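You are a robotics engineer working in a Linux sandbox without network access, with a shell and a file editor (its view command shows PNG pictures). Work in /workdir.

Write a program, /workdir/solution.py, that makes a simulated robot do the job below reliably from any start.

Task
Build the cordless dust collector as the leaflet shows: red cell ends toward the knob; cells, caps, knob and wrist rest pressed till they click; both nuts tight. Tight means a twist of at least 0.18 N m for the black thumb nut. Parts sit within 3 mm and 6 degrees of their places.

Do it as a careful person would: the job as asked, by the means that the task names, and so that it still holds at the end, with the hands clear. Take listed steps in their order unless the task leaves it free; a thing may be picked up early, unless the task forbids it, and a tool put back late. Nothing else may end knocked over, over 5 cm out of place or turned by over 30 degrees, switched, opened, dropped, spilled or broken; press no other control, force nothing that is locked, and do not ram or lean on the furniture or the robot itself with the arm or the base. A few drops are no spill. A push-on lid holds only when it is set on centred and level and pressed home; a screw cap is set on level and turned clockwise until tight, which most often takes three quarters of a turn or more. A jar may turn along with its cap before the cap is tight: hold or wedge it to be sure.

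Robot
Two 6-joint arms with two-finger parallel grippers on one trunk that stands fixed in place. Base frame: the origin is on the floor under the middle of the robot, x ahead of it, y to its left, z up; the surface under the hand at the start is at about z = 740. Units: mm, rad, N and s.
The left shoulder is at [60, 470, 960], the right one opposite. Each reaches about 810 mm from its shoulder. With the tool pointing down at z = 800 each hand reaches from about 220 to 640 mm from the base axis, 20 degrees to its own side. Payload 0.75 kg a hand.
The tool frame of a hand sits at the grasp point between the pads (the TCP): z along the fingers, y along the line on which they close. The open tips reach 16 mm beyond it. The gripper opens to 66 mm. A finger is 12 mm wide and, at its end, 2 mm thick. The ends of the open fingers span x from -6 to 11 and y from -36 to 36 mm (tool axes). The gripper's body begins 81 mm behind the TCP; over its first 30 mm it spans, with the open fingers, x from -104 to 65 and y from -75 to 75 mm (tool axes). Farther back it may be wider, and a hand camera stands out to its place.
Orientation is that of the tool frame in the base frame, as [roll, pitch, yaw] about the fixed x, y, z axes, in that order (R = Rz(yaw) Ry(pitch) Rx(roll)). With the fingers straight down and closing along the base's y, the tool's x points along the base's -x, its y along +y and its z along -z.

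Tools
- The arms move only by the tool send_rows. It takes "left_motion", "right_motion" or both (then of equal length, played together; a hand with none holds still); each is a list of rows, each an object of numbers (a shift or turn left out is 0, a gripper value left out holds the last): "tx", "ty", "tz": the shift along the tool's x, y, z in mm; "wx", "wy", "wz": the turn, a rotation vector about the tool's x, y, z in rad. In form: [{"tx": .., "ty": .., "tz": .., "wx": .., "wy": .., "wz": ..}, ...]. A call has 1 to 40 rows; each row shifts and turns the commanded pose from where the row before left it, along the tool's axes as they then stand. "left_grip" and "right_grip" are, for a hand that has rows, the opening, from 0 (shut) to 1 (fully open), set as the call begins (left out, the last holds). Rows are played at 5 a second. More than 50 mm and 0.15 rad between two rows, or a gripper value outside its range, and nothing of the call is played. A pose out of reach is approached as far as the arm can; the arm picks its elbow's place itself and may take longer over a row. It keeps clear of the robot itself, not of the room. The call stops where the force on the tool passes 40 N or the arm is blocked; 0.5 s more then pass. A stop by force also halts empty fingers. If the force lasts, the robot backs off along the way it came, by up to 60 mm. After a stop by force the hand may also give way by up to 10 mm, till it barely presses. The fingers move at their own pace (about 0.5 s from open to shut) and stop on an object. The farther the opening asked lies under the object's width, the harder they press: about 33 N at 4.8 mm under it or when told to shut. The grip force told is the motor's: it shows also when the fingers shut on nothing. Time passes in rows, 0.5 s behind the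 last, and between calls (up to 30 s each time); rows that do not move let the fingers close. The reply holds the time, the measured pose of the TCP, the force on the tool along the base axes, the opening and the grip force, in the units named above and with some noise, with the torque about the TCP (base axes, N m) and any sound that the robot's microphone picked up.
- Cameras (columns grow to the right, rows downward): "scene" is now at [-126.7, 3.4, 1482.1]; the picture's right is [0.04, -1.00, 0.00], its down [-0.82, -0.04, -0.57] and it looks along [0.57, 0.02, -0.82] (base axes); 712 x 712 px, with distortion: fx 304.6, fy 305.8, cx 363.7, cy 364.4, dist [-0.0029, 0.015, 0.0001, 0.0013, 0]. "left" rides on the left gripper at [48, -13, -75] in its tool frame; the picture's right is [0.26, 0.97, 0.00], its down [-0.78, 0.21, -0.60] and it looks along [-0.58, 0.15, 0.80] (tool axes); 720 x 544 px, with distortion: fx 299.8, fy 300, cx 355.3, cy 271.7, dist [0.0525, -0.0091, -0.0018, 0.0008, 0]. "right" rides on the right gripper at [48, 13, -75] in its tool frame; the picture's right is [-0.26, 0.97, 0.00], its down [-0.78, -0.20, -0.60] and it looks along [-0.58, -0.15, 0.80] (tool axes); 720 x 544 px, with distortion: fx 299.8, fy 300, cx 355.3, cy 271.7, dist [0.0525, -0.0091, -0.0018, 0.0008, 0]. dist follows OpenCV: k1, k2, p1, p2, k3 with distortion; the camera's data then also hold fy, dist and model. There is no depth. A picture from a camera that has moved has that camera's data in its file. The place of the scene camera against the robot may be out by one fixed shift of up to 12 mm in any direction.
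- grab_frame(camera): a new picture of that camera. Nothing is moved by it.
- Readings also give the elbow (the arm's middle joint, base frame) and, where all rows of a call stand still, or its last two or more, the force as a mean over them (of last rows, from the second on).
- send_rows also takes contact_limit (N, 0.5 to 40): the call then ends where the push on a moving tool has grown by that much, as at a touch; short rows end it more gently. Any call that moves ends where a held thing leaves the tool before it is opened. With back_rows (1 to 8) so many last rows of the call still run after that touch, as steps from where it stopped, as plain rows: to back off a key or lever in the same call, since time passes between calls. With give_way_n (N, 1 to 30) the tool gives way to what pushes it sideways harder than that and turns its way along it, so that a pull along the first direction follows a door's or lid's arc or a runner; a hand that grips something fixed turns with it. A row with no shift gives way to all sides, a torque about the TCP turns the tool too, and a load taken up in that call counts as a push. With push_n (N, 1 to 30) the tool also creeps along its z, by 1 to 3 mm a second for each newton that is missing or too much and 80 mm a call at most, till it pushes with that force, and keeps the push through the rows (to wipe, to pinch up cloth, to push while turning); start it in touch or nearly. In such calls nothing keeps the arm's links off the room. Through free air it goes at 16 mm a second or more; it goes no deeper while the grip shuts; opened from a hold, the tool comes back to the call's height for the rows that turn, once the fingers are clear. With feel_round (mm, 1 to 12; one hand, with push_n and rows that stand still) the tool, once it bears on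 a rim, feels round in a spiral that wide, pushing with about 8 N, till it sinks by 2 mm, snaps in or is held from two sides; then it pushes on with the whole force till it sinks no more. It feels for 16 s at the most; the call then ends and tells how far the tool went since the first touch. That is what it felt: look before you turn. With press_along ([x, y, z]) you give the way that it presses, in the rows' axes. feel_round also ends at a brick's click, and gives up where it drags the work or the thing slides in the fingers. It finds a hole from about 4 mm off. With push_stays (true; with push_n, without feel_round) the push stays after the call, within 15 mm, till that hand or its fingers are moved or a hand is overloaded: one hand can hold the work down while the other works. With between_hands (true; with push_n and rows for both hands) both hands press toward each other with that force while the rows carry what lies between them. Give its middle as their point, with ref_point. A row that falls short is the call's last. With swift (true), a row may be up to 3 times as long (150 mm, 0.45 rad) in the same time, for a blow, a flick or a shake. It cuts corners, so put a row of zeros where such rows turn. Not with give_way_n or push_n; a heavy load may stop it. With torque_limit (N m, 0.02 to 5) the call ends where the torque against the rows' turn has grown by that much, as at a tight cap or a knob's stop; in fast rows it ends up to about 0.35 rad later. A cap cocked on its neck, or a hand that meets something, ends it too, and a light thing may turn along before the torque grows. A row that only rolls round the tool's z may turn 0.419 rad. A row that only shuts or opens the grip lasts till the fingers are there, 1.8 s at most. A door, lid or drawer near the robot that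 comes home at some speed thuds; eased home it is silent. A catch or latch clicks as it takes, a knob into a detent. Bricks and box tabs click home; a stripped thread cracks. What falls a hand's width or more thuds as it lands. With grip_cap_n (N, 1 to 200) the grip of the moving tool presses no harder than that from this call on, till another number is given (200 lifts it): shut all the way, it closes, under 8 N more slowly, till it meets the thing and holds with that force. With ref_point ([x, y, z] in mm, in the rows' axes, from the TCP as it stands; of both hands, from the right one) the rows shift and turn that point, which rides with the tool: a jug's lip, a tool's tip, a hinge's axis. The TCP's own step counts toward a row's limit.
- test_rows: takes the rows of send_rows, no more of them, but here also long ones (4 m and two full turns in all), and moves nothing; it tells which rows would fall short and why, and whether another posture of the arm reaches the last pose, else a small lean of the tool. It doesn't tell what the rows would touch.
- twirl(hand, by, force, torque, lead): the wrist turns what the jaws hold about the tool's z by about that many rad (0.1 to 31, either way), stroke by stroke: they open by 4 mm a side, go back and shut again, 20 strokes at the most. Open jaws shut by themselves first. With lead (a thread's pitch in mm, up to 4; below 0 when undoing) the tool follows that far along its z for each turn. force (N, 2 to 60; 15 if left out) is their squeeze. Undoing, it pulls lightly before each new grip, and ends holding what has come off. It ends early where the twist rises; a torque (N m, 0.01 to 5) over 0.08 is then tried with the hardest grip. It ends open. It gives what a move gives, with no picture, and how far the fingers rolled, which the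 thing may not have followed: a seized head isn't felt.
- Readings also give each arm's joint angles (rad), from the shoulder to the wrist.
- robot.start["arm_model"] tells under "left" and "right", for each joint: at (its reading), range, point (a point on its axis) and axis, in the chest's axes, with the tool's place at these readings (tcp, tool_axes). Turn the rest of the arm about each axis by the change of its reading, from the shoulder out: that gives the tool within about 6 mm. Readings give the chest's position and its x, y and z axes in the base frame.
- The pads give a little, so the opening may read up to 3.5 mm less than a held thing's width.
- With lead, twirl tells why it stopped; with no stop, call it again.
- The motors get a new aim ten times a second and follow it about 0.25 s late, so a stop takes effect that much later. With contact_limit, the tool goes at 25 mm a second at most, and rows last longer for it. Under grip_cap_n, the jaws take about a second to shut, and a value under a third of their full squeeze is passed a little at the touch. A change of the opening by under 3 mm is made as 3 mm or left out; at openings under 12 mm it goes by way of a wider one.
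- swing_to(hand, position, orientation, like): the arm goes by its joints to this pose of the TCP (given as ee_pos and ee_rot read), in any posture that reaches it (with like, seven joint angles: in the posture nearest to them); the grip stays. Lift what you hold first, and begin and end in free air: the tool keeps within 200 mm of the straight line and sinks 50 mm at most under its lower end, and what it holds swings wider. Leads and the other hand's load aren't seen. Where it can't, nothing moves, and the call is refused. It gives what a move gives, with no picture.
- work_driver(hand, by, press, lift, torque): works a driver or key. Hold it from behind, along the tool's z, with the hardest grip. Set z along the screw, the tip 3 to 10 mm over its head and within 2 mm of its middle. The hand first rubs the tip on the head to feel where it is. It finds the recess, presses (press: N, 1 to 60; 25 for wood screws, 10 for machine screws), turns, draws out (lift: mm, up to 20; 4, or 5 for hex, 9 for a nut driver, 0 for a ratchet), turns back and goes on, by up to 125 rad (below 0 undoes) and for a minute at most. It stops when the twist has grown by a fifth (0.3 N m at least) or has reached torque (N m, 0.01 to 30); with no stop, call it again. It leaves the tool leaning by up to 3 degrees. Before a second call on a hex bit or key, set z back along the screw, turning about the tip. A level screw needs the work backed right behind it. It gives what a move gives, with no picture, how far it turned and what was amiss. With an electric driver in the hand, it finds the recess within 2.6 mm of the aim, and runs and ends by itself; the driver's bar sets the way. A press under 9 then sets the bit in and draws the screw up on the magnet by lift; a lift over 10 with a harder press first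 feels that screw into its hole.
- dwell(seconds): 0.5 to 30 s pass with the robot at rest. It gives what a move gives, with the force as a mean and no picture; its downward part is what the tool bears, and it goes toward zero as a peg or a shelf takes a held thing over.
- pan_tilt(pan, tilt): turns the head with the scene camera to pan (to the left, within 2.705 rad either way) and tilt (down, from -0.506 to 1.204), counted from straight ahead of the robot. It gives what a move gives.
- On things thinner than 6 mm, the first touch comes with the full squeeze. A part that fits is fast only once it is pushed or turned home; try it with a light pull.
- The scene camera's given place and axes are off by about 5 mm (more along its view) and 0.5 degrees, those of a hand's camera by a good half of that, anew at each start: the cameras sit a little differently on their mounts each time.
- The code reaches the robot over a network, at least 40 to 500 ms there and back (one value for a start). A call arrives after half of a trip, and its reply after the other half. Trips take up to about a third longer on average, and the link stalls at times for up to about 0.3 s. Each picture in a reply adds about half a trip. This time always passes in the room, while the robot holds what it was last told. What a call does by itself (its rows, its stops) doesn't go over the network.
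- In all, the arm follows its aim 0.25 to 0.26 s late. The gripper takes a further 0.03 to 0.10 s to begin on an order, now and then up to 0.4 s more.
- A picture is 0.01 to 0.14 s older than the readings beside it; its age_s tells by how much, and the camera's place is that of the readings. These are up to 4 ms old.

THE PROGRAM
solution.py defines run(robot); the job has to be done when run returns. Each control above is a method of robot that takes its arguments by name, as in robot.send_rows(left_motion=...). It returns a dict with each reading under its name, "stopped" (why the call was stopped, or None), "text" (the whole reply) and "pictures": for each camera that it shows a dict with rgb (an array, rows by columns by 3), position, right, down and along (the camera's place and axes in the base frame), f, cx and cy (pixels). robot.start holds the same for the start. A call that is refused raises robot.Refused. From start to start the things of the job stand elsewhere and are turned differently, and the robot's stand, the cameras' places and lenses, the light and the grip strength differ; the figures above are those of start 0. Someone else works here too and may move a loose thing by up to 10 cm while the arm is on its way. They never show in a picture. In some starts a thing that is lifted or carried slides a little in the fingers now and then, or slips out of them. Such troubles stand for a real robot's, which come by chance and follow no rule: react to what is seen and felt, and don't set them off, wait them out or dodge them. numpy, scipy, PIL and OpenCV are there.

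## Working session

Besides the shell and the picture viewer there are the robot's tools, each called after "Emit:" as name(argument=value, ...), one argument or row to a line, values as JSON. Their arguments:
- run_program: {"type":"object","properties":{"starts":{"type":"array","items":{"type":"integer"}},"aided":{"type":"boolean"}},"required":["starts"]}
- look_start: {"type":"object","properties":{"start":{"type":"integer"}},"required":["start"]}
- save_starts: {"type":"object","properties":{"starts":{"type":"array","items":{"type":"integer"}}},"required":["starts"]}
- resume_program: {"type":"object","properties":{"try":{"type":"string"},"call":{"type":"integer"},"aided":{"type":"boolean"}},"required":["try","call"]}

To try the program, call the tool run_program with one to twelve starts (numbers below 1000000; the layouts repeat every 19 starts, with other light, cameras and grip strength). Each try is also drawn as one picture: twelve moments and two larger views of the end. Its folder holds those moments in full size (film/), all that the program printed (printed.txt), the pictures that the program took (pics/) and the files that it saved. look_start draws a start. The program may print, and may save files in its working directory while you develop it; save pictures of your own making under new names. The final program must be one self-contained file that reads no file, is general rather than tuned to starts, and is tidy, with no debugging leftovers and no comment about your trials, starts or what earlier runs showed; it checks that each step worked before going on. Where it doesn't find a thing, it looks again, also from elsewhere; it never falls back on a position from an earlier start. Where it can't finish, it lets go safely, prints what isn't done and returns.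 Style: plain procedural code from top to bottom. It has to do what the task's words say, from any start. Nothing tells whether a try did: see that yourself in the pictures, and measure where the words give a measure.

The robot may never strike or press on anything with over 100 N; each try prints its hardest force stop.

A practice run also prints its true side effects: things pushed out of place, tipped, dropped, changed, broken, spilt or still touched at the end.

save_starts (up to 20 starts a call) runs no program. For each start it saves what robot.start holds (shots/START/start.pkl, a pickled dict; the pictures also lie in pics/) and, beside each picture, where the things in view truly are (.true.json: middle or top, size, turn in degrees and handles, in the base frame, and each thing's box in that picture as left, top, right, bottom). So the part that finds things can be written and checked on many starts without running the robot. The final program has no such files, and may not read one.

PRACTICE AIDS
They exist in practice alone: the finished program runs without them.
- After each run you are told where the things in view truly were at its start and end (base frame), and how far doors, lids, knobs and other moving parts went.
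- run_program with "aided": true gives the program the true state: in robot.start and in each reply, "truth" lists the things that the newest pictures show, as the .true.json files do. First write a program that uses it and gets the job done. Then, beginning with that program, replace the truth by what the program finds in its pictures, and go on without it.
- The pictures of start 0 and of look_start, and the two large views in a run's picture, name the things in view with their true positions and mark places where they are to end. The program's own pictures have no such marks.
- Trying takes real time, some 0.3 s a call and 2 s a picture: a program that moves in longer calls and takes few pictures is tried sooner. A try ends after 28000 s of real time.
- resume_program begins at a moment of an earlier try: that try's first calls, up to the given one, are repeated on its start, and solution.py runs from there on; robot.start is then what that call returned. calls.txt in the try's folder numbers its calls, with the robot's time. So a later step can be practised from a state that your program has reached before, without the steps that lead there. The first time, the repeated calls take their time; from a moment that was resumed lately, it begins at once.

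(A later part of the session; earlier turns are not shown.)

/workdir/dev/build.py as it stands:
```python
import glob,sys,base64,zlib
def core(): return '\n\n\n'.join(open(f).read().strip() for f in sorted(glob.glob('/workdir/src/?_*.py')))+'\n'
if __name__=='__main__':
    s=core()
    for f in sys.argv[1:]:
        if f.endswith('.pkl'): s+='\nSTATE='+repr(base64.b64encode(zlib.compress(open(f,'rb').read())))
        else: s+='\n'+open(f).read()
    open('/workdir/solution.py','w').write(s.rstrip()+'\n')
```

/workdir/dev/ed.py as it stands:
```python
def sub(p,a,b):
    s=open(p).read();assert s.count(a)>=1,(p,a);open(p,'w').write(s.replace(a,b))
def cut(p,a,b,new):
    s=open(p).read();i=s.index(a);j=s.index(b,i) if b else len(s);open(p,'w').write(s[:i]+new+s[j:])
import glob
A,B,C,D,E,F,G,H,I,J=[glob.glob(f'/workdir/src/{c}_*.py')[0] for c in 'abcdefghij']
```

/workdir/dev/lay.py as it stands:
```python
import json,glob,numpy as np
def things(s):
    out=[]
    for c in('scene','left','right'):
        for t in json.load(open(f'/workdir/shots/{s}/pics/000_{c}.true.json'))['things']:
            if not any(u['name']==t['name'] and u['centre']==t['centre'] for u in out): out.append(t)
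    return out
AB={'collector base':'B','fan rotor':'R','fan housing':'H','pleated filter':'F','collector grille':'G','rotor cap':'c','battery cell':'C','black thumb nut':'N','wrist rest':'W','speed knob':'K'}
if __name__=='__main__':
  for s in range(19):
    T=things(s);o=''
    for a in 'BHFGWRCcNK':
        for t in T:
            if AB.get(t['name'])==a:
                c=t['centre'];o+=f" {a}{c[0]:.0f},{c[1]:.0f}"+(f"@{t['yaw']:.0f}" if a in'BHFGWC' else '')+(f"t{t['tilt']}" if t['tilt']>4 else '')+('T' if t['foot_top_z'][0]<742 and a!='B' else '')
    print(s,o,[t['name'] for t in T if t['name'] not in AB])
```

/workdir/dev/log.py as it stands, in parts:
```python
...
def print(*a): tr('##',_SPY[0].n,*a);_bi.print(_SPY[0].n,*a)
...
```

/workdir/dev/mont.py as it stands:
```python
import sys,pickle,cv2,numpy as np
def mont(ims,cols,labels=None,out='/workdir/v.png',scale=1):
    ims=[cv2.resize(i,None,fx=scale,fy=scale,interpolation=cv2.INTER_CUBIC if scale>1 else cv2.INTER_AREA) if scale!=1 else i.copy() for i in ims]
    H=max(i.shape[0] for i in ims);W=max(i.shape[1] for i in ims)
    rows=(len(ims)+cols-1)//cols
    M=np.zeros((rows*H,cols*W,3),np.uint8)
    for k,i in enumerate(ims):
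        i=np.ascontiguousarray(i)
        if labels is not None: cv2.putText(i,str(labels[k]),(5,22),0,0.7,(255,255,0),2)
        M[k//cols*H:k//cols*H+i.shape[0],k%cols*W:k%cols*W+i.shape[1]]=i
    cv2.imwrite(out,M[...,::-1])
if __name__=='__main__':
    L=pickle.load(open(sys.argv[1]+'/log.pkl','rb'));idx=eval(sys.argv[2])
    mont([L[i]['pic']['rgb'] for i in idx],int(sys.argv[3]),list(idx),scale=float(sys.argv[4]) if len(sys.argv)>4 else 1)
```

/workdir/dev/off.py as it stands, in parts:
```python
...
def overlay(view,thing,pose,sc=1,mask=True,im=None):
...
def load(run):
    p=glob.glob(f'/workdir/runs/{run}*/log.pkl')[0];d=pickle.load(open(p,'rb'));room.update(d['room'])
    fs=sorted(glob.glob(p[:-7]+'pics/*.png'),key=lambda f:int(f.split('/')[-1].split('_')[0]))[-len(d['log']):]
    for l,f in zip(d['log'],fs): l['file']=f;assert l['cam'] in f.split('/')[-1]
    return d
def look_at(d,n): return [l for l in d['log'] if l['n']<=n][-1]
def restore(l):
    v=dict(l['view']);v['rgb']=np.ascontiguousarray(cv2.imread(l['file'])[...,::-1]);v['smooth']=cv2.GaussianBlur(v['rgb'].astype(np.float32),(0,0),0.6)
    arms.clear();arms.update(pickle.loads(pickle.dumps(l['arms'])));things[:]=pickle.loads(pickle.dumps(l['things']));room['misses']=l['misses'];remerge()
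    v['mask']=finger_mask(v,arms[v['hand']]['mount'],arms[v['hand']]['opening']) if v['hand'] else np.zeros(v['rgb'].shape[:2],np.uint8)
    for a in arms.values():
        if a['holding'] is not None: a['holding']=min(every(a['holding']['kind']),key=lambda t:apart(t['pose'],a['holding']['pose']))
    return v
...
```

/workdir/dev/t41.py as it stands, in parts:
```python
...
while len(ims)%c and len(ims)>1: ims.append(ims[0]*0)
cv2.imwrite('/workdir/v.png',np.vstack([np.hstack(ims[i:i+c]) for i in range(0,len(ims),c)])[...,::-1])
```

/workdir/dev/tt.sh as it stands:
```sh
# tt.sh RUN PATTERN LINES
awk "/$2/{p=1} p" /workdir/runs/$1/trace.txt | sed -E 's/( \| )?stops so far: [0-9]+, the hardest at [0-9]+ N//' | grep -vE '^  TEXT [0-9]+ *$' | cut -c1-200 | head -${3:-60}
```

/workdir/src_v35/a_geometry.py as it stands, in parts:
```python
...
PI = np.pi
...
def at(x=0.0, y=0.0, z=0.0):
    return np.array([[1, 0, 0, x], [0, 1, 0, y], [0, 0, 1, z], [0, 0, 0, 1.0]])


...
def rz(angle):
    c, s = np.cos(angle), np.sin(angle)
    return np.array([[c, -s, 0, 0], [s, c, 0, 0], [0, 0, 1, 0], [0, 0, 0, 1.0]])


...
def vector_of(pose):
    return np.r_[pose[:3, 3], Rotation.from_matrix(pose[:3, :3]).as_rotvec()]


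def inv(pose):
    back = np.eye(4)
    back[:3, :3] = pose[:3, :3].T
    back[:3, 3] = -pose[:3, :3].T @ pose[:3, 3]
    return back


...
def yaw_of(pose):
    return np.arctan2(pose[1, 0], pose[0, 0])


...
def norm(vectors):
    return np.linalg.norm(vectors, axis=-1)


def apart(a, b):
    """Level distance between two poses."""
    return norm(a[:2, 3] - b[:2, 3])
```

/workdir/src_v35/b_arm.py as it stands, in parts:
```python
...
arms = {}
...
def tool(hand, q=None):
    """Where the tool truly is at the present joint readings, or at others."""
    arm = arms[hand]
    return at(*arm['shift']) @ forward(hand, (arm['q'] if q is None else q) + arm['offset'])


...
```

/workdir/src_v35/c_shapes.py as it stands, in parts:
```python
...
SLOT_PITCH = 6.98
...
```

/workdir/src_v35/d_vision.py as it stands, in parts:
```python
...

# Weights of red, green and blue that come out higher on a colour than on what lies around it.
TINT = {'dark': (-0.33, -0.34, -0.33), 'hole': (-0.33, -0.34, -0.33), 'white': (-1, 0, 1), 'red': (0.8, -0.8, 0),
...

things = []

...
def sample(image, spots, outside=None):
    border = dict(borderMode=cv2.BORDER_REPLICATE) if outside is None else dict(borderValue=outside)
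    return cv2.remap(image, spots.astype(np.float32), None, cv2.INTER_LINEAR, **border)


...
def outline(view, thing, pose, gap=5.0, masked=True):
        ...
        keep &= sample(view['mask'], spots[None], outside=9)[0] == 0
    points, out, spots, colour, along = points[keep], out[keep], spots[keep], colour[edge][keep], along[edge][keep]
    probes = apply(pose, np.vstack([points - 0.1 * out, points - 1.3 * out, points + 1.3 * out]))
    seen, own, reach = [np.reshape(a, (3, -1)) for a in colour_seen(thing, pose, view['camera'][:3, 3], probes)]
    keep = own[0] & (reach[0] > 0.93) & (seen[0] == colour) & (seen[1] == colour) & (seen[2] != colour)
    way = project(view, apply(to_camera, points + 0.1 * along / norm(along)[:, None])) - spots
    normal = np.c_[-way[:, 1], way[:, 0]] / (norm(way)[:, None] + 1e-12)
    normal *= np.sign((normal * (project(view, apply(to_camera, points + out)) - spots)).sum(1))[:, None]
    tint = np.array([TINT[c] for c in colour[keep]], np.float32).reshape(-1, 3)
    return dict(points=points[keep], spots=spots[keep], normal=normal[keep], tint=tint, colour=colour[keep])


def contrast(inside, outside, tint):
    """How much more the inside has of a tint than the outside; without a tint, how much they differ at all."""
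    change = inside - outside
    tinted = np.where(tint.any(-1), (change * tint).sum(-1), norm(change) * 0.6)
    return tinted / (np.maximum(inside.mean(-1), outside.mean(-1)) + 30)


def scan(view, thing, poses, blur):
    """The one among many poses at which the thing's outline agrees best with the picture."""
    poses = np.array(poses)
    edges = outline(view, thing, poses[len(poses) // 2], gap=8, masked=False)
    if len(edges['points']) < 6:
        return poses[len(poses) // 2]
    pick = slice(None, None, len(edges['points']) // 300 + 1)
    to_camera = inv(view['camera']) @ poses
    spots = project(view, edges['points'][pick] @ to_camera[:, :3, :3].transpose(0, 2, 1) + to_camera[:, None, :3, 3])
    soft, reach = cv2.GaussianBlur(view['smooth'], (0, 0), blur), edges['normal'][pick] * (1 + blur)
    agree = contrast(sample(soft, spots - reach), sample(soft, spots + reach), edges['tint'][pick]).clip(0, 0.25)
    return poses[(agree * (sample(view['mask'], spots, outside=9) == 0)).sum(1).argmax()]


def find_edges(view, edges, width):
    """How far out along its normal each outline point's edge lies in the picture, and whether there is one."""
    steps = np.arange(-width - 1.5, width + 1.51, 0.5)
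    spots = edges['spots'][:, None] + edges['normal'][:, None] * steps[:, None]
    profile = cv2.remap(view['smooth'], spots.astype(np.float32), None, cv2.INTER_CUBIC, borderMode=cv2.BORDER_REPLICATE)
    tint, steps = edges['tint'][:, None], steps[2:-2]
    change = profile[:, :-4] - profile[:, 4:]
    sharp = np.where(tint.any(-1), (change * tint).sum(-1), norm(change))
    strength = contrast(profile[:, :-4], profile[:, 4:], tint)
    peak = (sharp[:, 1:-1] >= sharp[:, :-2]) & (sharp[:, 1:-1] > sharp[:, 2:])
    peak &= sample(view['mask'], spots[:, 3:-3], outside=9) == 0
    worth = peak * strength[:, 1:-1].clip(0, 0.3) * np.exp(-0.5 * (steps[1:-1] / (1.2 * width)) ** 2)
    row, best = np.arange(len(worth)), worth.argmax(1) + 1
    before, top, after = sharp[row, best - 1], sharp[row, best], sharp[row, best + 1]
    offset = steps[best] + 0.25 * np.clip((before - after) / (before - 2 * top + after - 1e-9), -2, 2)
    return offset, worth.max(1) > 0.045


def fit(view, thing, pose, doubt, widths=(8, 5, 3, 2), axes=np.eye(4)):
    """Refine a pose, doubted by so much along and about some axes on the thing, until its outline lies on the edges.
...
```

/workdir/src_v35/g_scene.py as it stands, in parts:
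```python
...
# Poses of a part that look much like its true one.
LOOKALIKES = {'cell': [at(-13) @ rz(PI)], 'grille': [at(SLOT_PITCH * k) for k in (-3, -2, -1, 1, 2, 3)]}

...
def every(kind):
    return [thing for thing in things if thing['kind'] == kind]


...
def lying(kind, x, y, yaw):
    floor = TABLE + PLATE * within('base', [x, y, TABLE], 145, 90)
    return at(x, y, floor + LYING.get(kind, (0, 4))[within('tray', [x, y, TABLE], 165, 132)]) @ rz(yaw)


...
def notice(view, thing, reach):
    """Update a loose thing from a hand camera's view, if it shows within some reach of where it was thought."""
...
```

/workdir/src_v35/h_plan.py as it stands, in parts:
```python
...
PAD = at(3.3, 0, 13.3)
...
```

```bash
cd /workdir; python3 - <<'E'
import pickle,glob,numpy as np
np.set_printoptions(suppress=True,precision=3,linewidth=170)
s=pickle.load(open(glob.glob('shots/*/start.pkl')[0],'rb'))
for j in s['arm_model']['right']['joints'] if 'joints' in s['arm_model']['right'] else s['arm_model']['right']: print(j)
d=pickle.load(open('runs/035_start55/log.pkl','rb'))
for p in d['plays']:
    if p['n'] in (340,345,390,485,491,495,497): print(p['n'],p['q'],p['aims'][-1],p['force'])
E
bash dev/tt.sh 035_start55 'PLAN rest' 70
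```

```text
at
range
point
axis
slides
tcp
tool_axes
340 [ 0.996  0.746  1.237 -0.025  1.158  0.944] [ 1.003  0.787  1.266 -0.014  1.16   0.945] [ 3.7  0.6 24.7]
345 [ 0.996  0.699  1.092 -0.052  1.353  0.803] [ 0.996  0.68   1.097 -0.051  1.339  0.796] [-3.6 -4.9  0.4]
390 [ 1.031  0.611  1.378 -0.076  1.083  1.075] [ 1.024  0.576  1.37  -0.075  1.07   1.072] [-1.7 -0.8 -5.3]
485 [0.839 1.06  0.88  0.427 1.69  0.763] [0.864 1.069 0.869 0.412 1.695 0.744] [-3.1 -5.8 12. ]
491 [0.811 1.23  0.595 0.561 1.935 0.797] [0.803 1.277 0.5   0.588 1.988 0.824] [10.6 10.5  4.7]
495 [0.826 1.22  0.607 0.508 1.912 0.854] [0.803 1.297 0.514 0.534 1.962 0.833] [7.4 0.7 8.8]
497 [0.81  1.218 0.617 0.555 1.913 0.813] [0.8   1.26  0.512 0.598 1.989 0.837] [-7.4 -8.2  7.4]
PLAN rest cost 0.1 right lean 0 [305.8 -203.2] ->  [-18.0 -54.0] call 301 t 457.4
 notice rest True 0.74/81 [0.5 15.7 1.0]
 grasp 308 [1.3 0.9 1.4 0.0 -0.0 0.5] 55.6
  held 0.59/55 [0.1 0.1 -0.3 -0.0 -0.1 -0.0]
  held 0.63/57 [0.2 0.0 0.0 -0.0 -0.4 -0.0]
  push 5 320 [0.2 0.0 12.1] -> [-0.1 -0.2 11.6] F [-4.0 -4.5 5.2]
  sway 0.04 322 [0.7 0.3 11.7] -> [10.0 -7.3 9.3 -0.3 -0.3 -1.9] F [-0.8 -7.0 0.9]
  sway 0.06 324 [10.3 -6.0 8.1] -> [4.8 -5.2 2.9 -0.6 0.3 -0.8] F [-3.9 -8.4 0.6]
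  push 10 326 [4.8 -3.3 -0.5] -> [5.1 -3.2 -1.0] F [4.8 2.8 15.0]
  push 18 327 [5.1 -3.2 -1.0] -> [5.2 -3.4 -1.3] F [3.3 0.3 20.2]
  push 26 328 [5.2 -3.4 -1.3] -> [5.1 -3.6 -1.4] F [4.2 0.0 24.9]
  push 32 329 [5.1 -3.6 -1.4] -> [5.2 -3.6 -1.5] F [3.3 -2.2 30.4]
  base 0.93/114 [-7.3 -2.8 0.0 -0.0 0.1 1.3]
  off_seat 333 rest 1.3 0.71/65 [0.0 -0.8 -0.4 0.2 -0.4 -1.1] 
  push 10 338 [-6.8 -4.8 21.0] -> [-6.8 -4.8 21.0] F [5.4 6.0 13.7]
  push 18 339 [-6.8 -4.8 21.0] -> [-6.7 -4.9 20.9] F [5.1 3.5 20.5]
  push 26 340 [-6.7 -4.9 20.9] -> [-6.6 -5.0 20.9] F [3.7 0.6 24.7]
  push 32 341 [-6.6 -5.0 20.9] -> [-6.5 -5.0 20.9] F [7.7 7.7 34.2]
  poked 342 False
  off_seat 343 rest inf 0.07/8 [-0.3 -3.1 -1.6 1.2 -0.2 -0.3] 
  off_seat 346 rest inf 0.07/7 [0.0 -2.8 -0.8 1.2 -0.4 0.6] 
  off_seat 348 rest 6.3 0.68/113 [-0.6 -2.1 -2.1 6.7 0.1 -3.1] 
## 348 Trying again: the rest is not home.
PLAN rest cost 0.1 right lean 7 [340.1 -35.9] ->  [-18.0 -54.0] call 350 t 542.6
 notice rest True 0.86/96 [-10.6 -1.4 2.3]
 grasp 356 [-0.3 0.3 0.4 0.3 -0.1 0.3] 55.6
  held 0.73/65 [6.0 1.0 -0.8 -0.1 7.3 0.9]
  held 0.75/65 [-1.3 -0.4 -0.8 0.1 2.8 -0.3]
  base 0.92/108 [-9.0 -5.6 0.1 -0.1 0.1 -1.8]
  held 0.72/64 [1.2 0.0 0.4 -0.0 -2.6 0.0]
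  push 5 368 [1.1 1.5 13.9] -> [-2.0 0.4 8.7] F [3.0 4.0 6.4]
  sway 0.04 371 [-1.0 1.9 3.9] -> [-0.9 1.7 2.7 0.4 0.4 -0.2] F [4.0 8.4 2.4]
  push 10 373 [-0.9 1.8 2.6] -> [-0.2 0.3 -0.2] F [-1.6 -4.5 12.9]
  push 18 374 [-0.2 0.3 -0.2] -> [0.1 -0.1 -1.3] F [6.1 6.7 20.9]
  push 26 375 [0.1 -0.1 -1.3] -> [-0.3 -0.4 -1.7] F [2.9 -1.8 26.6]
  push 32 376 [-0.3 -0.4 -1.7] -> [-0.3 -0.4 -2.1] F [4.5 -1.4 29.1]
  off_seat 380 rest 1.6 0.75/77 [0.0 -1.6 -0.4 -0.3 -0.1 -0.8] 
  push 10 386 [12.5 -1.1 23.1] -> [12.3 -1.2 23.0] F [1.6 -0.8 12.7]
  push 18 387 [12.3 -1.2 23.0] -> [12.4 -1.3 22.8] F [2.9 0.1 18.6]
  push 26 388 [12.4 -1.3 22.8] -> [12.5 -1.5 22.7] F [7.7 5.4 30.1]
  push 32 389 [12.5 -1.5 22.7] -> [12.6 -2.2 22.8] F [8.3 6.3 31.3]
  poked 390 False
  base 0.96/110 [-2.0 -2.7 0.0 -0.0 0.1 -0.4]
  off_seat 391 rest inf 0.06/7 [-0.4 -1.4 -2.2 0.7 0.3 1.5] 
  off_seat 394 rest inf 0.00/0 [0.0 0.0 0.0 0.0 0.0 -0.0] 
  off_seat 396 rest 6.5 0.56/102 [0.0 -3.8 -2.4 4.0 0.9 -3.0] 
## 396 Trying again: the rest is not home.
PLAN rest cost 0.1 right lean 4 [328.2 -45.0] ->  [-18.0 -54.0] call 398 t 618.3
 notice rest True 0.71/70 [13.5 -1.9 1.9]
 grasp 404 [2.8 -0.2 0.2 -0.1 -0.2 -0.3] 55.6
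  held 0.63/57 [-2.2 0.3 1.2 -0.1 8.3 0.4]
  held 0.59/57 [2.0 -0.1 -0.1 -0.0 -4.6 -0.5]
  base 0.91/104 [-6.4 -6.0 -0.1 -0.1 0.2 -2.5]
  held 0.64/60 [1.7 0.1 -0.1 -0.0 -3.9 -0.0]
  push 5 416 [1.4 1.4 19.3] -> [1.4 1.5 17.6] F [6.0 6.1 15.2]
  TEXT 417 the right : [0.8, -1.6, -4.8] | row 3 (right hand): sank
  held 0.65/59 [2.6 -0.1 0.3 -0.1 -5.8 -0.1]
  sway 0.04 420 [2.7 0.6 12.4] -> [5.2 -1.1 12.2 0.1 -0.4 -0.9] F [-0.5 -3.7 9.4]
  sway 0.06 422 [5.3 -1.1 12.0] -> [6.3 -2.6 11.5 -0.2 -0.2 -0.9] F [-3.8 -10.3 10.9]
  held 0.60/56 [10.4 -0.5 1.5 -0.1 -5.8 -0.4]
  push 5 432 [8.7 -2.7 18.7] -> [8.8 -2.8 17.5] F [11.9 5.8 10.4]
  TEXT 433 the right : [-1.0, 6.5, -6.0] | row 3 (right hand): sank
  held 0.66/65 [1.8 -0.1 0.8 -0.1 -4.2 -0.3]
  sway 0.04 436 [7.9 1.4 12.4] -> [10.1 -3.9 11.3 -0.4 -0.6 -1.5] F [-4.2 -8.1 12.0]
  sway 0.06 438 [10.2 -3.4 11.3] -> [10.6 -4.4 10.8 -0.1 -0.8 -1.4] F [-3.5 -8.0 10.8]
  held 0.76/57 [9.4 -0.1 2.8 -0.1 -6.9 0.0]
  push 5 448 [14.3 -6.2 18.3] -> [14.5 -7.1 15.4] F [10.1 2.9 9.2]
  TEXT 449 the right : [-1.2, 7.8, -4.4]
  held 0.90/61 [5.1 -0.4 2.2 -0.4 -4.8 -1.1]
  sway 0.04 453 [15.9 0.5 10.5] -> [14.2 -3.1 9.2 -0.2 -1.8 -0.8] F [1.9 -2.4 21.1]
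```

```bash
cd /workdir; python3 - <<'E'
import pickle,glob,numpy as np
s=pickle.load(open(glob.glob('shots/*/start.pkl')[0],'rb'))
print(s['arm_model']['right']['range'])
E
cat dev/p26.sh; cat dev/t26.py; cat dev/t40.py
```

```text
[[-3.05433, 3.05433], [-1.81514, 1.22173], [0.0, 0.0], [0.03491, 3.10669], [-3.05433, 3.05433], [-1.8326, 2.19911], [-3.05433, 3.05433]]
cd /workdir/dev; (python3 t26.py 0 1 2 3 4 5 6 7 8 9 > /tmp/a.txt 2>&1 &  python3 t26.py 10 11 12 13 14 15 16 17 18 > /tmp/b.txt 2>&1; wait); cat /tmp/a.txt /tmp/b.txt
from off import *
import lay
K={'B':'base','R':'rotor','H':'housing','F':'filter','G':'grille','c':'cap','C':'cell','N':'nut','W':'rest'}
def mock(s):
    newarms();things.clear();T=lay.things(s)
    for t in T:
        k=K.get(lay.AB.get(t['name']))
        if k: things.append(dict(kind=k,pose=at(*t['centre'][:2],{'base':760,'cell':t['centre'][2]}.get(k,t['foot_top_z'][0]))@rz(np.radians(t['yaw']))))
    W=every('rest')[0]['pose'];H=every('housing')[0]['pose'];G=every('grille')[0]['pose']
    things.append(dict(kind='tray',pose=at(z=-4)@W@at(0,128)@rz(PI/2)));things.append(dict(kind='tray',pose=at(z=-4)@H@at(0,-112)@rz(PI/2)))
    things.append(dict(kind='knob',pose=W@at(108,160)))
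    e=min((230,280,330),key=lambda e:abs(W[0,3]-82-e))
    room.update(edge=e-6,strange=(MAP_X<e)|(MAP_X>e+460)&(abs(MAP_Y)<200))
    room['bare']=~room['strange']&~np.any([covered(t,10) for t in things],0)
def lean(w): return round(np.degrees(np.arccos(-w['up'][2,2])))*(1 if w['up'][2,0]<=1e-6 else -1)
if __name__=='__main__':
  for s in map(int,sys.argv[1:]):
    SHAPES['base']=base_shape();mock(s);o=f"{s} yaw{np.degrees(yaw_of(every('base')[0]['pose'])):.0f}";t0=time.time();base=every('base')[0]
    for group,later in ((BELOW,ABOVE),(ABOVE,())):
        for i in range(3):
            gain,m,sh,turn=best_drag(group,later)
            if gain<2: break
            h=base['pose']@at(*SHAFTS[m]);move_base(at(sh.real,sh.imag)@h@rz(turn)@inv(at(*SHAFTS[m])));o+=f' [m{m} {sh.real:.0f},{sh.imag:.0f} {np.degrees(turn):.0f}d g{gain:.0f}]'
        for k in group:
            o+=' '+k[:3]
            while free_seats(k):
                w=next_move(k)
                if not np.isfinite(w['cost']): o+=' XXX';break
                o+=f" {w['hand'][0]}{lean(w)}"+(f"({w['cost']:.0f})" if w['cost']>4 else '')+('>' if w['stop'] is not None else '')
                t=w['thing'];t['seat']=w['seat']
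                if w['stop'] is not None: t['stops']=t.get('stops',0)+1;t['pose']=base['pose']@w['stop']
                else:
                    if k=='nut':
                        try: h,st=longest_stroke(base['pose']@w['seat']);o+=f"<{h[0]}{np.degrees(np.arccos(-st[0][2,2])):.0f}:{len(st)*.07:.1f}>"
                        except Trouble: o+='<XXX>'
                    build_in(t,w['seat'])
    print(o,f'{time.time()-t0:.0f}s',flush=True)
from off import *
d=load(sys.argv[1]);lo,hi,st=map(int,sys.argv[2:5])
for l in [l for l in d['log'] if lo<=l['n']<=hi][::st]:
    b=[t for t in l['things'] if t['kind']=='base'][0]['pose'];print(l['n'],l['cam'],b[:3,3],np.degrees(yaw_of(b)).round(1),[(f['kind'],round(f['share'],2),int(f['count'])) for f in l['fits'] if f['kind']=='base'])
```

```bash
cd /workdir/dev; cat > e50.py <<'E'
from ed import *
cut(D,"# Weights of red, green and blue","things = []",'''# Weights of red, green and blue that come out higher on a colour than on what lies around it, and the least that counts.
TINT = {'dark': (-0.33, -0.34, -0.33, -255), 'hole': (-0.33, -0.34, -0.33, -255), 'white': (-1, 0, 1, -255), 'red': (0.8, -0.8, 0, 0),
        'orange': (0.8, 0, -0.8, 0), 'green': (-0.9, 1.5, -0.6, 0), 'mint': (-1.3, 2.3, -1, 0), 'pink': (1.6, -2.4, 0.8, 0),
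        'blue': (-1, 0, 1, 0), 'face': (0, 0, 0, 0), 'steel': (0, 0, 0, 0), 'grey': (0, 0, 0, 0)}

''')
sub(D,"np.float32).reshape(-1, 3)\n    return dict(points","np.float32).reshape(-1, 4)\n    return dict(points")
sub(D,'''    change = inside - outside
    tinted = np.where(tint.any(-1), (change * tint).sum(-1), norm(change) * 0.6)
''','''    within, beyond = [np.maximum((side * tint[..., :3]).sum(-1), tint[..., 3]) for side in (inside, outside)]
    tinted = np.where(tint.any(-1), within - beyond, norm(inside - outside) * 0.6)
''')
sub(D,"(change * tint).sum(-1), norm(change))\n    strength","(change * tint[..., :3]).sum(-1), norm(change))\n    strength")
E
python3 e50.py
cat > t50.py <<'E'
# regression of the first fit of every look: floors on vs off
from off import *
FL={k:v for k,v in TINT.items()};NO={k:v[:3]+((-999,) if any(v[:3]) else (0,)) for k,v in TINT.items()}
res={}
for run in sys.argv[1:]:
    d=load(run)
    for l in d['log']:
        if not l['fits'] or l['cam']=='scene': continue
        f=l['fits'][0];k=f['kind']
        if k not in('cap','cell','knob','rest','housing','filter'): continue
        out=[]
        for T in (NO,FL):
            TINT.update(T);v=restore(l);h=l['cam'];held=arms[h]['holding'] is not None
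            t=arms[h]['holding'] if held else min(every(k),key=lambda t:apart(t['pose'],f['prior']))
            try:
                if held:
                    r=fit(v,t,tool(h)@arms[h]['hold'],[0.7,0.7,0.7,0.004,0.025,0.008],axes=inv(arms[h]['hold'])@PAD);out.append((r['share'],r['pose']))
                else:
                    ok=notice(v,t,18);r=fit(v,t,t['pose'],[.01]*3+[1e-4]*3,(2,));out.append((r['share']*ok,t['pose']))
            except Trouble: out.append((0,t['pose']))
        dd=norm((out[0][1]-out[1][1])[:3,3]);res.setdefault((k,held),[]).append((out[0][0],out[1][0],dd))
        if dd>1.5 or abs(out[0][0]-out[1][0])>.12: print(run,l['n'],k,held,round(out[0][0],2),round(out[1][0],2),round(dd,1),flush=True)
for k,r in sorted(res.items()): r=np.array(r);print(k,len(r),r.mean(0),r.min(0)[:2])
E
(python3 t50.py 035_start40 035_start41 035_start43 035_start44 035_start45 035_start46 > /tmp/a.txt 2>&1 & python3 t50.py 035_start47 035_start48 035_start49 035_start50 035_start51 035_start55 > /tmp/b.txt 2>&1; wait); cat /tmp/a.txt /tmp/b.txt
```

```text
035_start43 354 rest False 0.0 0.92 25.0
035_start43 360 rest False 0.74 0.66 4.7
('cap', False) 20 [1.   1.   0.01] [1. 1.]
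('cap', True) 65 [0.97 0.97 0.  ] [0.81 0.81]
('cell', False) 28 [0.98 0.98 0.02] [0.77 0.77]
('cell', True) 71 [0.89 0.89 0.01] [0.54 0.54]
('filter', False) 5 [1.   1.   0.01] [0.99 0.99]
('filter', True) 16 [0.94 0.95 0.  ] [0.2 0.2]
('housing', False) 7 [0.71 0.71 0.  ] [0. 0.]
('housing', True) 30 [0.7  0.7  0.01] [0.18 0.18]
('knob', False) 14 [0.5 0.5 0. ] [0. 0.]
('knob', True) 19 [0.95 0.95 0.01] [0.84 0.84]
('rest', False) 7 [0.76 0.88 4.25] [0.   0.66]
('rest', True) 19 [0.87 0.86 0.01] [0.56 0.56]
035_start50 292 rest True 0.9 0.77 1.1
035_start55 304 rest False 0.68 0.0 15.7
('cap', False) 20 [1.   1.   0.01] [0.95 0.95]
('cap', True) 64 [0.98 0.98 0.  ] [0.82 0.82]
('cell', False) 28 [0.95 0.95 0.09] [0.82 0.85]
('cell', True) 65 [0.91 0.91 0.03] [0.75 0.75]
('filter', False) 4 [1.   1.   0.01] [1. 1.]
('filter', True) 16 [0.89 0.88 0.09] [0.35 0.28]
('housing', False) 4 [0.91 0.91 0.  ] [0.9 0.9]
('housing', True) 12 [0.87 0.87 0.  ] [0.81 0.81]
('knob', False) 5 [0.95 0.95 0.  ] [0.78 0.78]
('knob', True) 17 [0.96 0.96 0.  ] [0.83 0.83]
('rest', False) 8 [0.69 0.6  1.97] [0. 0.]
('rest', True) 35 [0.73 0.73 0.03] [0.3 0.3]
```

```bash
cd /workdir/dev; cat > t51.py <<'E'
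from off import *
ims=[]
for a in sys.argv[1:]:
    run,n=a.split(':');d=load('035_start'+run);l=look_at(d,int(n));v=restore(l);f=l['fits'][0];k=f['kind']
    t=min(every(k),key=lambda t:apart(t['pose'],f['prior']));p0=t['pose'];R=[]
    _fit=fit
    def fit(*a,**k): r=_fit(*a,**k);R.append(r);return r
    ok=notice(v,t,18);fit=_fit
    print(a,k,ok,[(round(r['share'],2),int(r['count']),vector_of(inv(p0)@r['pose'])*[1,1,1,57,57,57]) for r in R])
    im=overlay(v,t,t['pose'] if ok else R[0]['pose']);cv2.putText(im,a,(5,25),0,.8,(255,0,0),2);ims.append(im)
while len(ims)%2: ims.append(ims[0]*0)
cv2.imwrite('/workdir/v.png',np.vstack([np.hstack(ims[i:i+2]) for i in range(0,len(ims),2)])[...,::-1])
E
python3 t51.py 55:304 43:360 47:330 43:354
```

```text
55:304 rest False []Traceback (most recent call last):
  File "/workdir/dev/t51.py", line 10, in <module>
    im=overlay(v,t,t['pose'] if ok else R[0]['pose']);cv2.putText(im,a,(5,25),0,.8,(255,0,0),2);ims.append(im)
                                        ~^^^
IndexError: list index out of range
```

View /workdir/v.png

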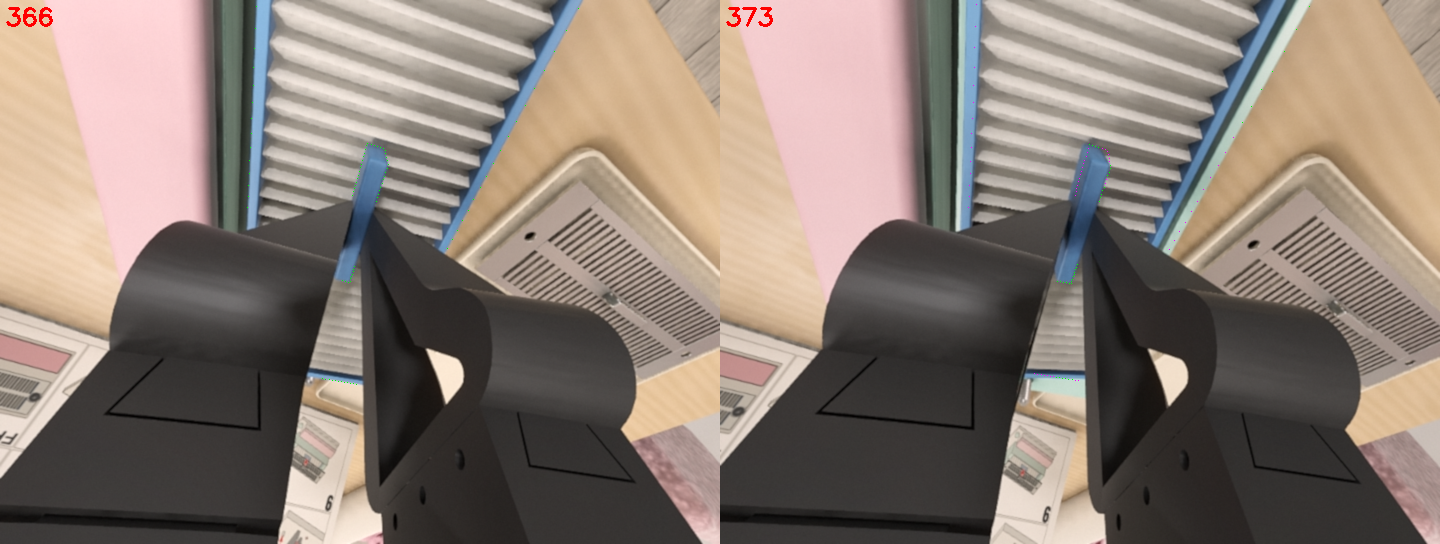

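```bash
cd /workdir/dev; cat > t51.py <<'E'
from off import *
import off
ims=[];R=[]
def fit2(*a,**k): r=fit(*a,**k);R.append(r);return r
off.fit=fit2
for a in sys.argv[1:]:
    run,n=a.split(':');d=load(run if '_' in run else '035_start'+run);l=look_at(d,int(n));v=restore(l);f=l['fits'][0];k=f['kind']
    t=min(every(k),key=lambda t:apart(t['pose'],f['prior']));p0=t['pose'];R.clear()
    ok=notice(v,t,18)
    print(a,k,ok,[(round(r['share'],2),int(r['count']),vector_of(inv(p0)@r['pose'])*[1,1,1,57,57,57]) for r in R])
    im=overlay(v,t,t['pose'] if ok else R[0]['pose']);cv2.putText(im,a,(5,25),0,.8,(255,0,0),2);ims.append(im)
while len(ims)%2: ims.append(ims[0]*0)
cv2.imwrite('/workdir/v.png',np.vstack([np.hstack(ims[i:i+2]) for i in range(0,len(ims),2)])[...,::-1])
E
python3 t51.py 55:304 43:360 47:330 43:354
```

```text
55:304 rest False [(np.float64(0.6), 72, array([15.  , -0.47,  1.06, -0.06, -0.24, -0.4 ])), (np.float64(0.72), 71, array([15.01, -0.72,  3.07, -1.01, -0.39, -0.4 ]))]
43:360 rest True [(np.float64(0.67), 69, array([10.47, -1.92, -0.6 , -0.03, -0.24, -0.39])), (np.float64(0.74), 68, array([ 8.36, -1.76,  1.14, -0.1 , -0.43, -0.4 ]))]
47:330 rest False [(np.float64(0.01), 1, array([ 0.68, 16.71,  0.03, -0.  , -0.  ,  2.6 ])), (np.float64(0.01), 1, array([ 0.67, 16.86,  0.11, -0.27, -0.23,  2.39]))]
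43:354 rest True [(np.float64(0.26), 33, array([  0.63, -18.72,   0.97,  -0.03,  -0.03,  -2.57])), (np.float64(0.93), 112, array([  0.9 , -25.03,   0.11,  -0.11,  -0.4 ,   1.35]))]
```

View /workdir/v.png

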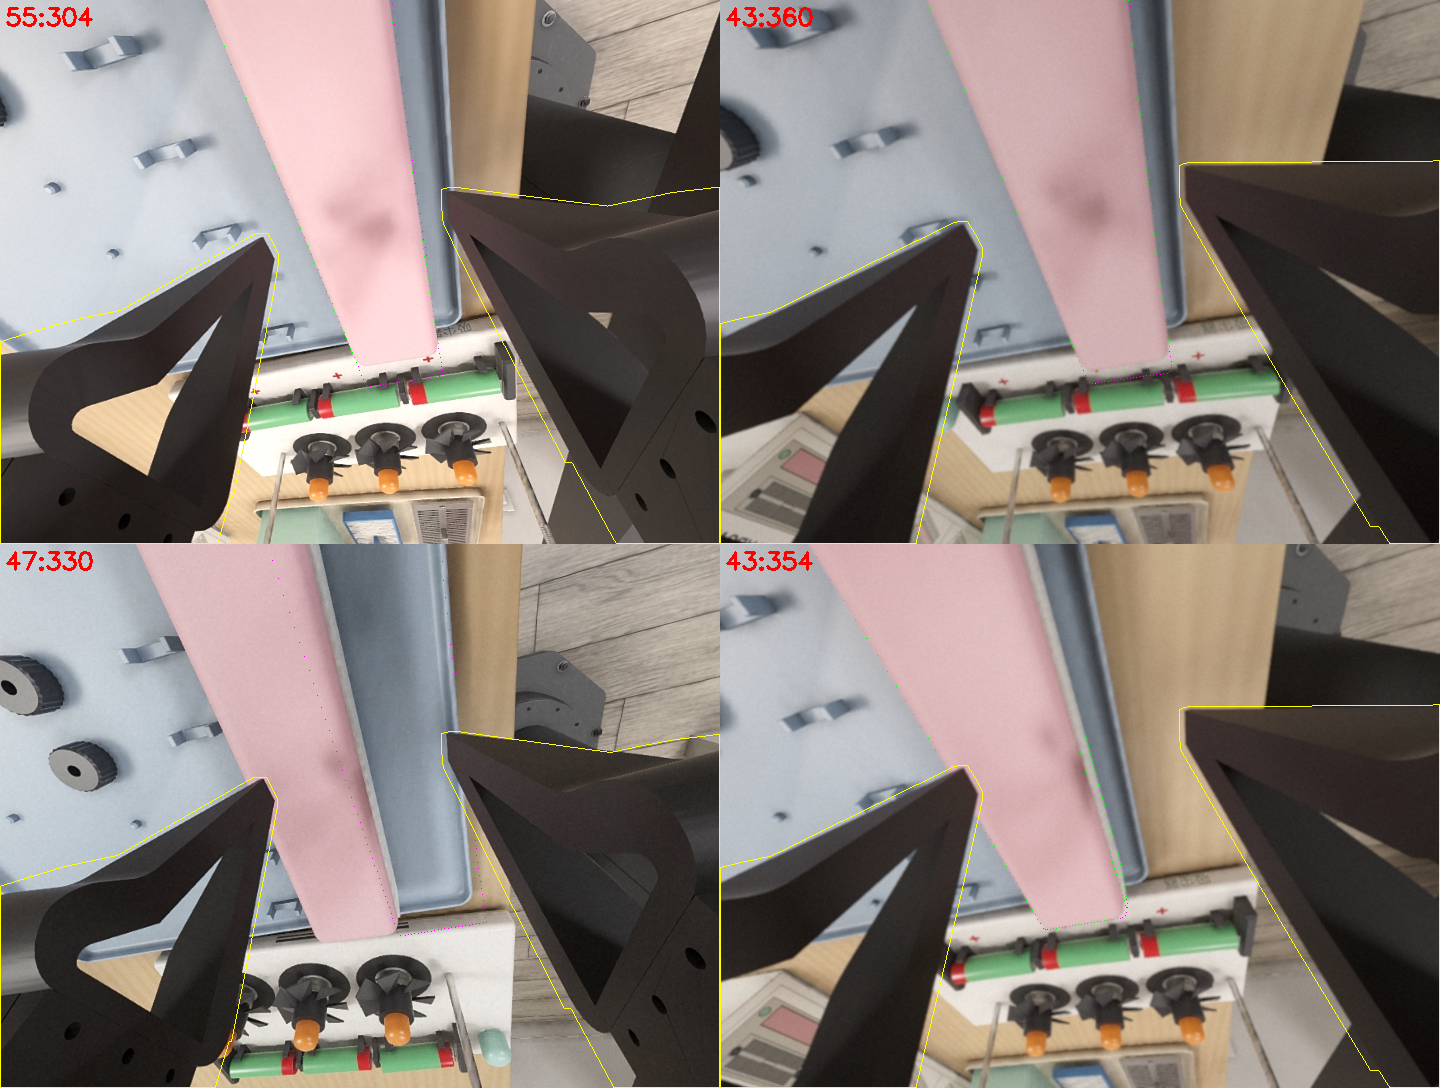

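```bash
cd /workdir/dev; cat > e51.py <<'E'
from ed import *
sub(D,'''    return poses[(agree * (sample(view['mask'], spots, outside=9) == 0)).sum(1).argmax()]
''','''    shown = sample(view['mask'], spots, outside=9) == 0
    return poses[((agree * shown).sum(1) / np.maximum(shown.sum(1), 0.7 * shown[len(poses) // 2].sum() + 1)).argmax()]
''')
E
python3 e51.py; python3 t51.py 55:304 43:360 47:330 43:354
cat > t52.py <<'E'
# first look at each long part, from perturbed priors: spread of the results against the layout's truth
from off import *
import lay
rng=np.random.default_rng(0)
KK={'rest':'W','housing':'H','filter':'F','grille':'G'}
for run in sys.argv[2:]:
    d=load(run);s=int(run.split('start')[1])%19
    for k in sys.argv[1].split(','):
        L=[l for l in d['log'] if l['fits'] and l['cam']!='scene' and l['fits'][0]['kind']==k and l['arms'][l['cam']]['holding'] is None]
        if not L: continue
        l=L[0];T=[t for t in lay.things(s) if lay.AB.get(t['name'])==KK[k]][0];o=[]
        for i in range(6):
            v=restore(l);t=every(k)[0];true=at(*T['centre'][:2],t['pose'][2,3])@rz(np.radians(T['yaw']))
            if np.cos(yaw_of(true)-yaw_of(t['pose']))<0: true=true@rz(PI)
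            true=at(z=lying(k,*true[:2,3],0)[2,3]-true[2,3])@true
            if i: t['pose']=true@at(*rng.uniform(-12,12,2))@rz(rng.uniform(-.04,.04))
            ok=notice(v,t,18);o.append(np.round((inv(true)@t['pose'])[0,3],1) if ok else None)
        print(run,k,l['n'],*o,flush=True)
E
R=$(ls ../runs | grep -E '03[45]_'); (python3 t52.py rest,housing $R > /tmp/a.txt 2>&1 & python3 t52.py filter,grille $R > /tmp/b.txt 2>&1; wait); cat /tmp/a.txt /tmp/b.txt | sort -k2,2 -s
```

```text
55:304 rest True [(np.float64(0.76), 84, array([-7.18, -0.33,  0.97, -0.08, -0.23, -0.4 ]))]
43:360 rest True [(np.float64(0.83), 80, array([-2.57, -1.86, -0.65, -0.05, -0.26, -0.39]))]
47:330 rest False [(np.float64(0.01), 1, array([ 0.68, 16.71,  0.03, -0.  , -0.  ,  2.6 ])), (np.float64(0.01), 1, array([ 0.67, 16.86,  0.11, -0.27, -0.23,  2.39]))]
43:354 rest True [(np.float64(0.26), 33, array([  0.63, -18.72,   0.97,  -0.03,  -0.03,  -2.57])), (np.float64(0.93), 112, array([  0.9 , -25.03,   0.11,  -0.11,  -0.4 ,   1.35]))]
034_start39 filter 375 -1.2 -1.2 -1.2 -1.2 -1.2 -1.2
034_start42 filter 447 -1.1 -1.1 -1.1 -1.1 -1.1 -1.1
035_start40 filter 393 -1.4 -1.4 -1.4 -1.4 -1.4 -1.4
035_start41 filter 382 -1.7 -1.7 -1.7 -1.7 -1.7 -1.7
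035_start43 filter 478 3.2 3.2 3.2 3.2 3.2 3.2
035_start44 filter 652 -0.0 -0.1 -0.0 -0.0 -0.0 -0.0
035_start45 filter 364 0.5 0.5 0.5 0.5 0.5 0.5
035_start47 filter 403 3.4 3.4 3.4 3.4 3.4 3.4
035_start48 filter 436 6.2 6.2 6.3 6.2 6.2 6.2
035_start50 filter 356 4.1 4.1 4.1 4.1 4.1 4.1
035_start51 filter 433 1.1 1.1 1.1 1.1 1.1 1.1
034_start39 grille 398 -0.9 -0.9 -0.9 -0.9 -0.9 -0.9
034_start42 grille 473 -0.2 -0.2 -0.2 -0.2 -0.2 -0.2
035_start40 grille 422 -1.8 -1.8 -1.8 -1.8 -1.8 -1.8
035_start41 grille 407 -0.2 -0.2 -0.2 -0.2 -0.2 -0.2
035_start43 grille 509 1.5 1.5 1.5 1.5 1.5 1.5
035_start44 grille 677 -0.1 -0.1 -0.1 -0.1 -0.1 -0.1
035_start45 grille 391 -0.4 -0.4 20.7 -0.3 -0.4 -0.3
035_start47 grille 433 2.6 2.6 2.6 2.6 2.6 2.6
035_start48 grille 462 5.0 5.0 5.0 5.0 5.0 5.0
035_start50 grille 400 4.1 4.1 4.1 4.1 4.1 4.1
035_start51 grille 459 0.8 -27.1 0.8 0.8 0.8 0.8
034_start39 housing 348 -2.1 -2.1 -2.1 -2.1 -2.1 -2.1
034_start42 housing 409 -2.1 -2.1 -2.1 -2.1 -2.1 -2.1
035_start40 housing 363 -2.0 -2.1 -0.7 -0.8 -1.6 -2.1
035_start41 housing 349 -4.0 -4.0 -4.1 -4.0 -4.0 -4.1
035_start43 housing 446 3.6 3.5 3.6 3.5 3.5 3.6
035_start44 housing 415 0.5 0.5 0.5 0.5 0.5 0.5
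035_start45 housing 333 0.9 0.9 1.0 1.0 1.0 0.9
035_start47 housing 375 4.8 4.8 4.8 7.2 4.8 4.8
035_start48 housing 402 8.1 8.1 8.1 8.1 8.0 8.0
035_start50 housing 329 3.5 3.5 3.5 3.5 3.5 3.6
035_start51 housing 398 0.1 0.1 0.1 0.1 0.1 0.1
034_start39 rest 304 -1.9 -1.9 -1.9 -1.9 -1.9 -1.9
034_start42 rest 306 -2.2 -2.1 -2.1 -2.2 -2.1 -2.1
034_start49 rest 343 -4.6 -4.7 -4.6 -4.6 -4.6 -4.6
035_start40 rest 322 -4.7 -4.8 -4.8 -4.8 -4.8 -4.8
035_start41 rest 319 -3.9 -4.0 -4.0 -4.0 -4.0 -4.0
035_start43 rest 354 3.6 None 3.7 None None None
035_start44 rest 388 -3.4 -4.2 -4.2 -4.1 -4.2 -4.2
035_start45 rest 303 0.4 0.3 0.3 0.3 -15.5 -21.1
035_start47 rest 330 None -4.2 None None None None
035_start48 rest 360 4.5 4.5 4.5 4.5 4.5 4.5
035_start50 rest 287 4.8 4.5 4.5 4.4 4.4 4.6
035_start51 rest 371 -2.4 -2.4 -2.4 -2.4 -2.4 -2.4
035_start55 rest 304 -0.4 -0.6 -0.6 -25.0 -0.6 -0.6
```

```bash
cd /workdir/dev; cat > e52.py <<'E'
from ed import *
sub(G,"LOOKALIKES = {'cell': [at(-13) @ rz(PI)], 'grille': [at(SLOT_PITCH * k) for k in (-3, -2, -1, 1, 2, 3)]}",
"""LOOKALIKES = dict.fromkeys(('rest', 'housing', 'grille'), [at(SLOT_PITCH * k) for k in range(-4, 5) if k])
LOOKALIKES['cell'] = [at(-13) @ rz(PI)]""")
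E
python3 e52.py; R=$(ls ../runs | grep -E '03[45]_'); (python3 t52.py rest $R > /tmp/a.txt 2>&1 & python3 t52.py housing,grille $R > /tmp/b.txt 2>&1; wait); cat /tmp/a.txt /tmp/b.txt | sort -k2,2 -s
```

```text
034_start39 grille 398 -0.9 -0.9 -0.9 -0.9 -0.9 -0.9
034_start42 grille 473 -0.2 -0.2 -0.2 -0.2 -0.2 -0.2
035_start40 grille 422 -1.8 -1.8 -1.8 -1.8 -1.8 -1.8
035_start41 grille 407 -0.2 -0.2 -0.2 -0.2 -0.2 -0.2
035_start43 grille 509 1.5 1.5 1.5 1.5 1.5 1.5
035_start44 grille 677 -0.1 -0.1 -0.1 -0.1 -0.1 -0.1
035_start45 grille 391 -0.4 -0.4 -0.4 -0.3 -0.4 -0.3
035_start47 grille 433 2.6 2.6 2.6 2.6 2.6 2.6
035_start48 grille 462 5.0 5.0 5.0 5.0 5.0 5.0
035_start50 grille 400 4.1 4.1 4.1 4.1 4.1 4.1
035_start51 grille 459 0.8 0.8 0.8 0.8 0.8 0.8
034_start39 housing 348 -2.1 -2.1 -2.1 -2.1 -2.1 -2.1
034_start42 housing 409 -2.1 -2.1 -2.1 -2.1 -2.1 -2.1
035_start40 housing 363 -2.0 -0.8 -2.1 -2.1 -0.8 -2.2
035_start41 housing 349 -4.0 -4.0 -4.0 -4.0 -4.0 -4.0
035_start43 housing 446 3.6 3.5 3.5 3.5 3.5 3.5
035_start44 housing 415 0.5 0.5 0.5 0.5 0.5 None
035_start45 housing 333 0.9 0.9 1.0 1.0 1.0 1.0
035_start47 housing 375 4.8 4.8 4.8 4.8 4.8 4.8
035_start48 housing 402 8.1 8.1 8.0 8.1 8.0 8.2
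035_start50 housing 329 3.5 3.5 3.5 3.6 3.6 3.6
035_start51 housing 398 0.1 0.1 0.1 0.1 0.1 0.1
034_start39 rest 304 -1.9 -1.9 -1.9 -1.9 -1.9 -1.9
034_start42 rest 306 -2.2 -2.1 -2.1 -2.1 -2.1 -2.1
034_start49 rest 343 -4.6 -4.6 -4.7 -4.7 -4.6 -4.6
035_start40 rest 322 -4.7 -4.8 -4.8 -4.8 -4.8 -4.8
035_start41 rest 319 -3.9 -4.0 -4.0 -4.0 -4.0 -4.0
035_start43 rest 354 3.6 None None None None 3.7
035_start44 rest 388 -3.4 -4.2 -4.2 -4.2 -4.2 -4.2
035_start45 rest 303 0.4 0.3 0.3 0.3 0.3 0.2
035_start47 rest 330 None None -4.0 -4.0 None -4.2
035_start48 rest 360 4.5 4.5 4.6 4.5 4.6 4.5
035_start50 rest 287 4.8 4.5 4.3 4.5 4.5 4.6
035_start51 rest 371 -2.4 -2.4 -2.4 -2.4 -2.4 -2.4
035_start55 rest 304 -0.4 -0.6 -0.6 -0.6 -0.6 -0.6
```

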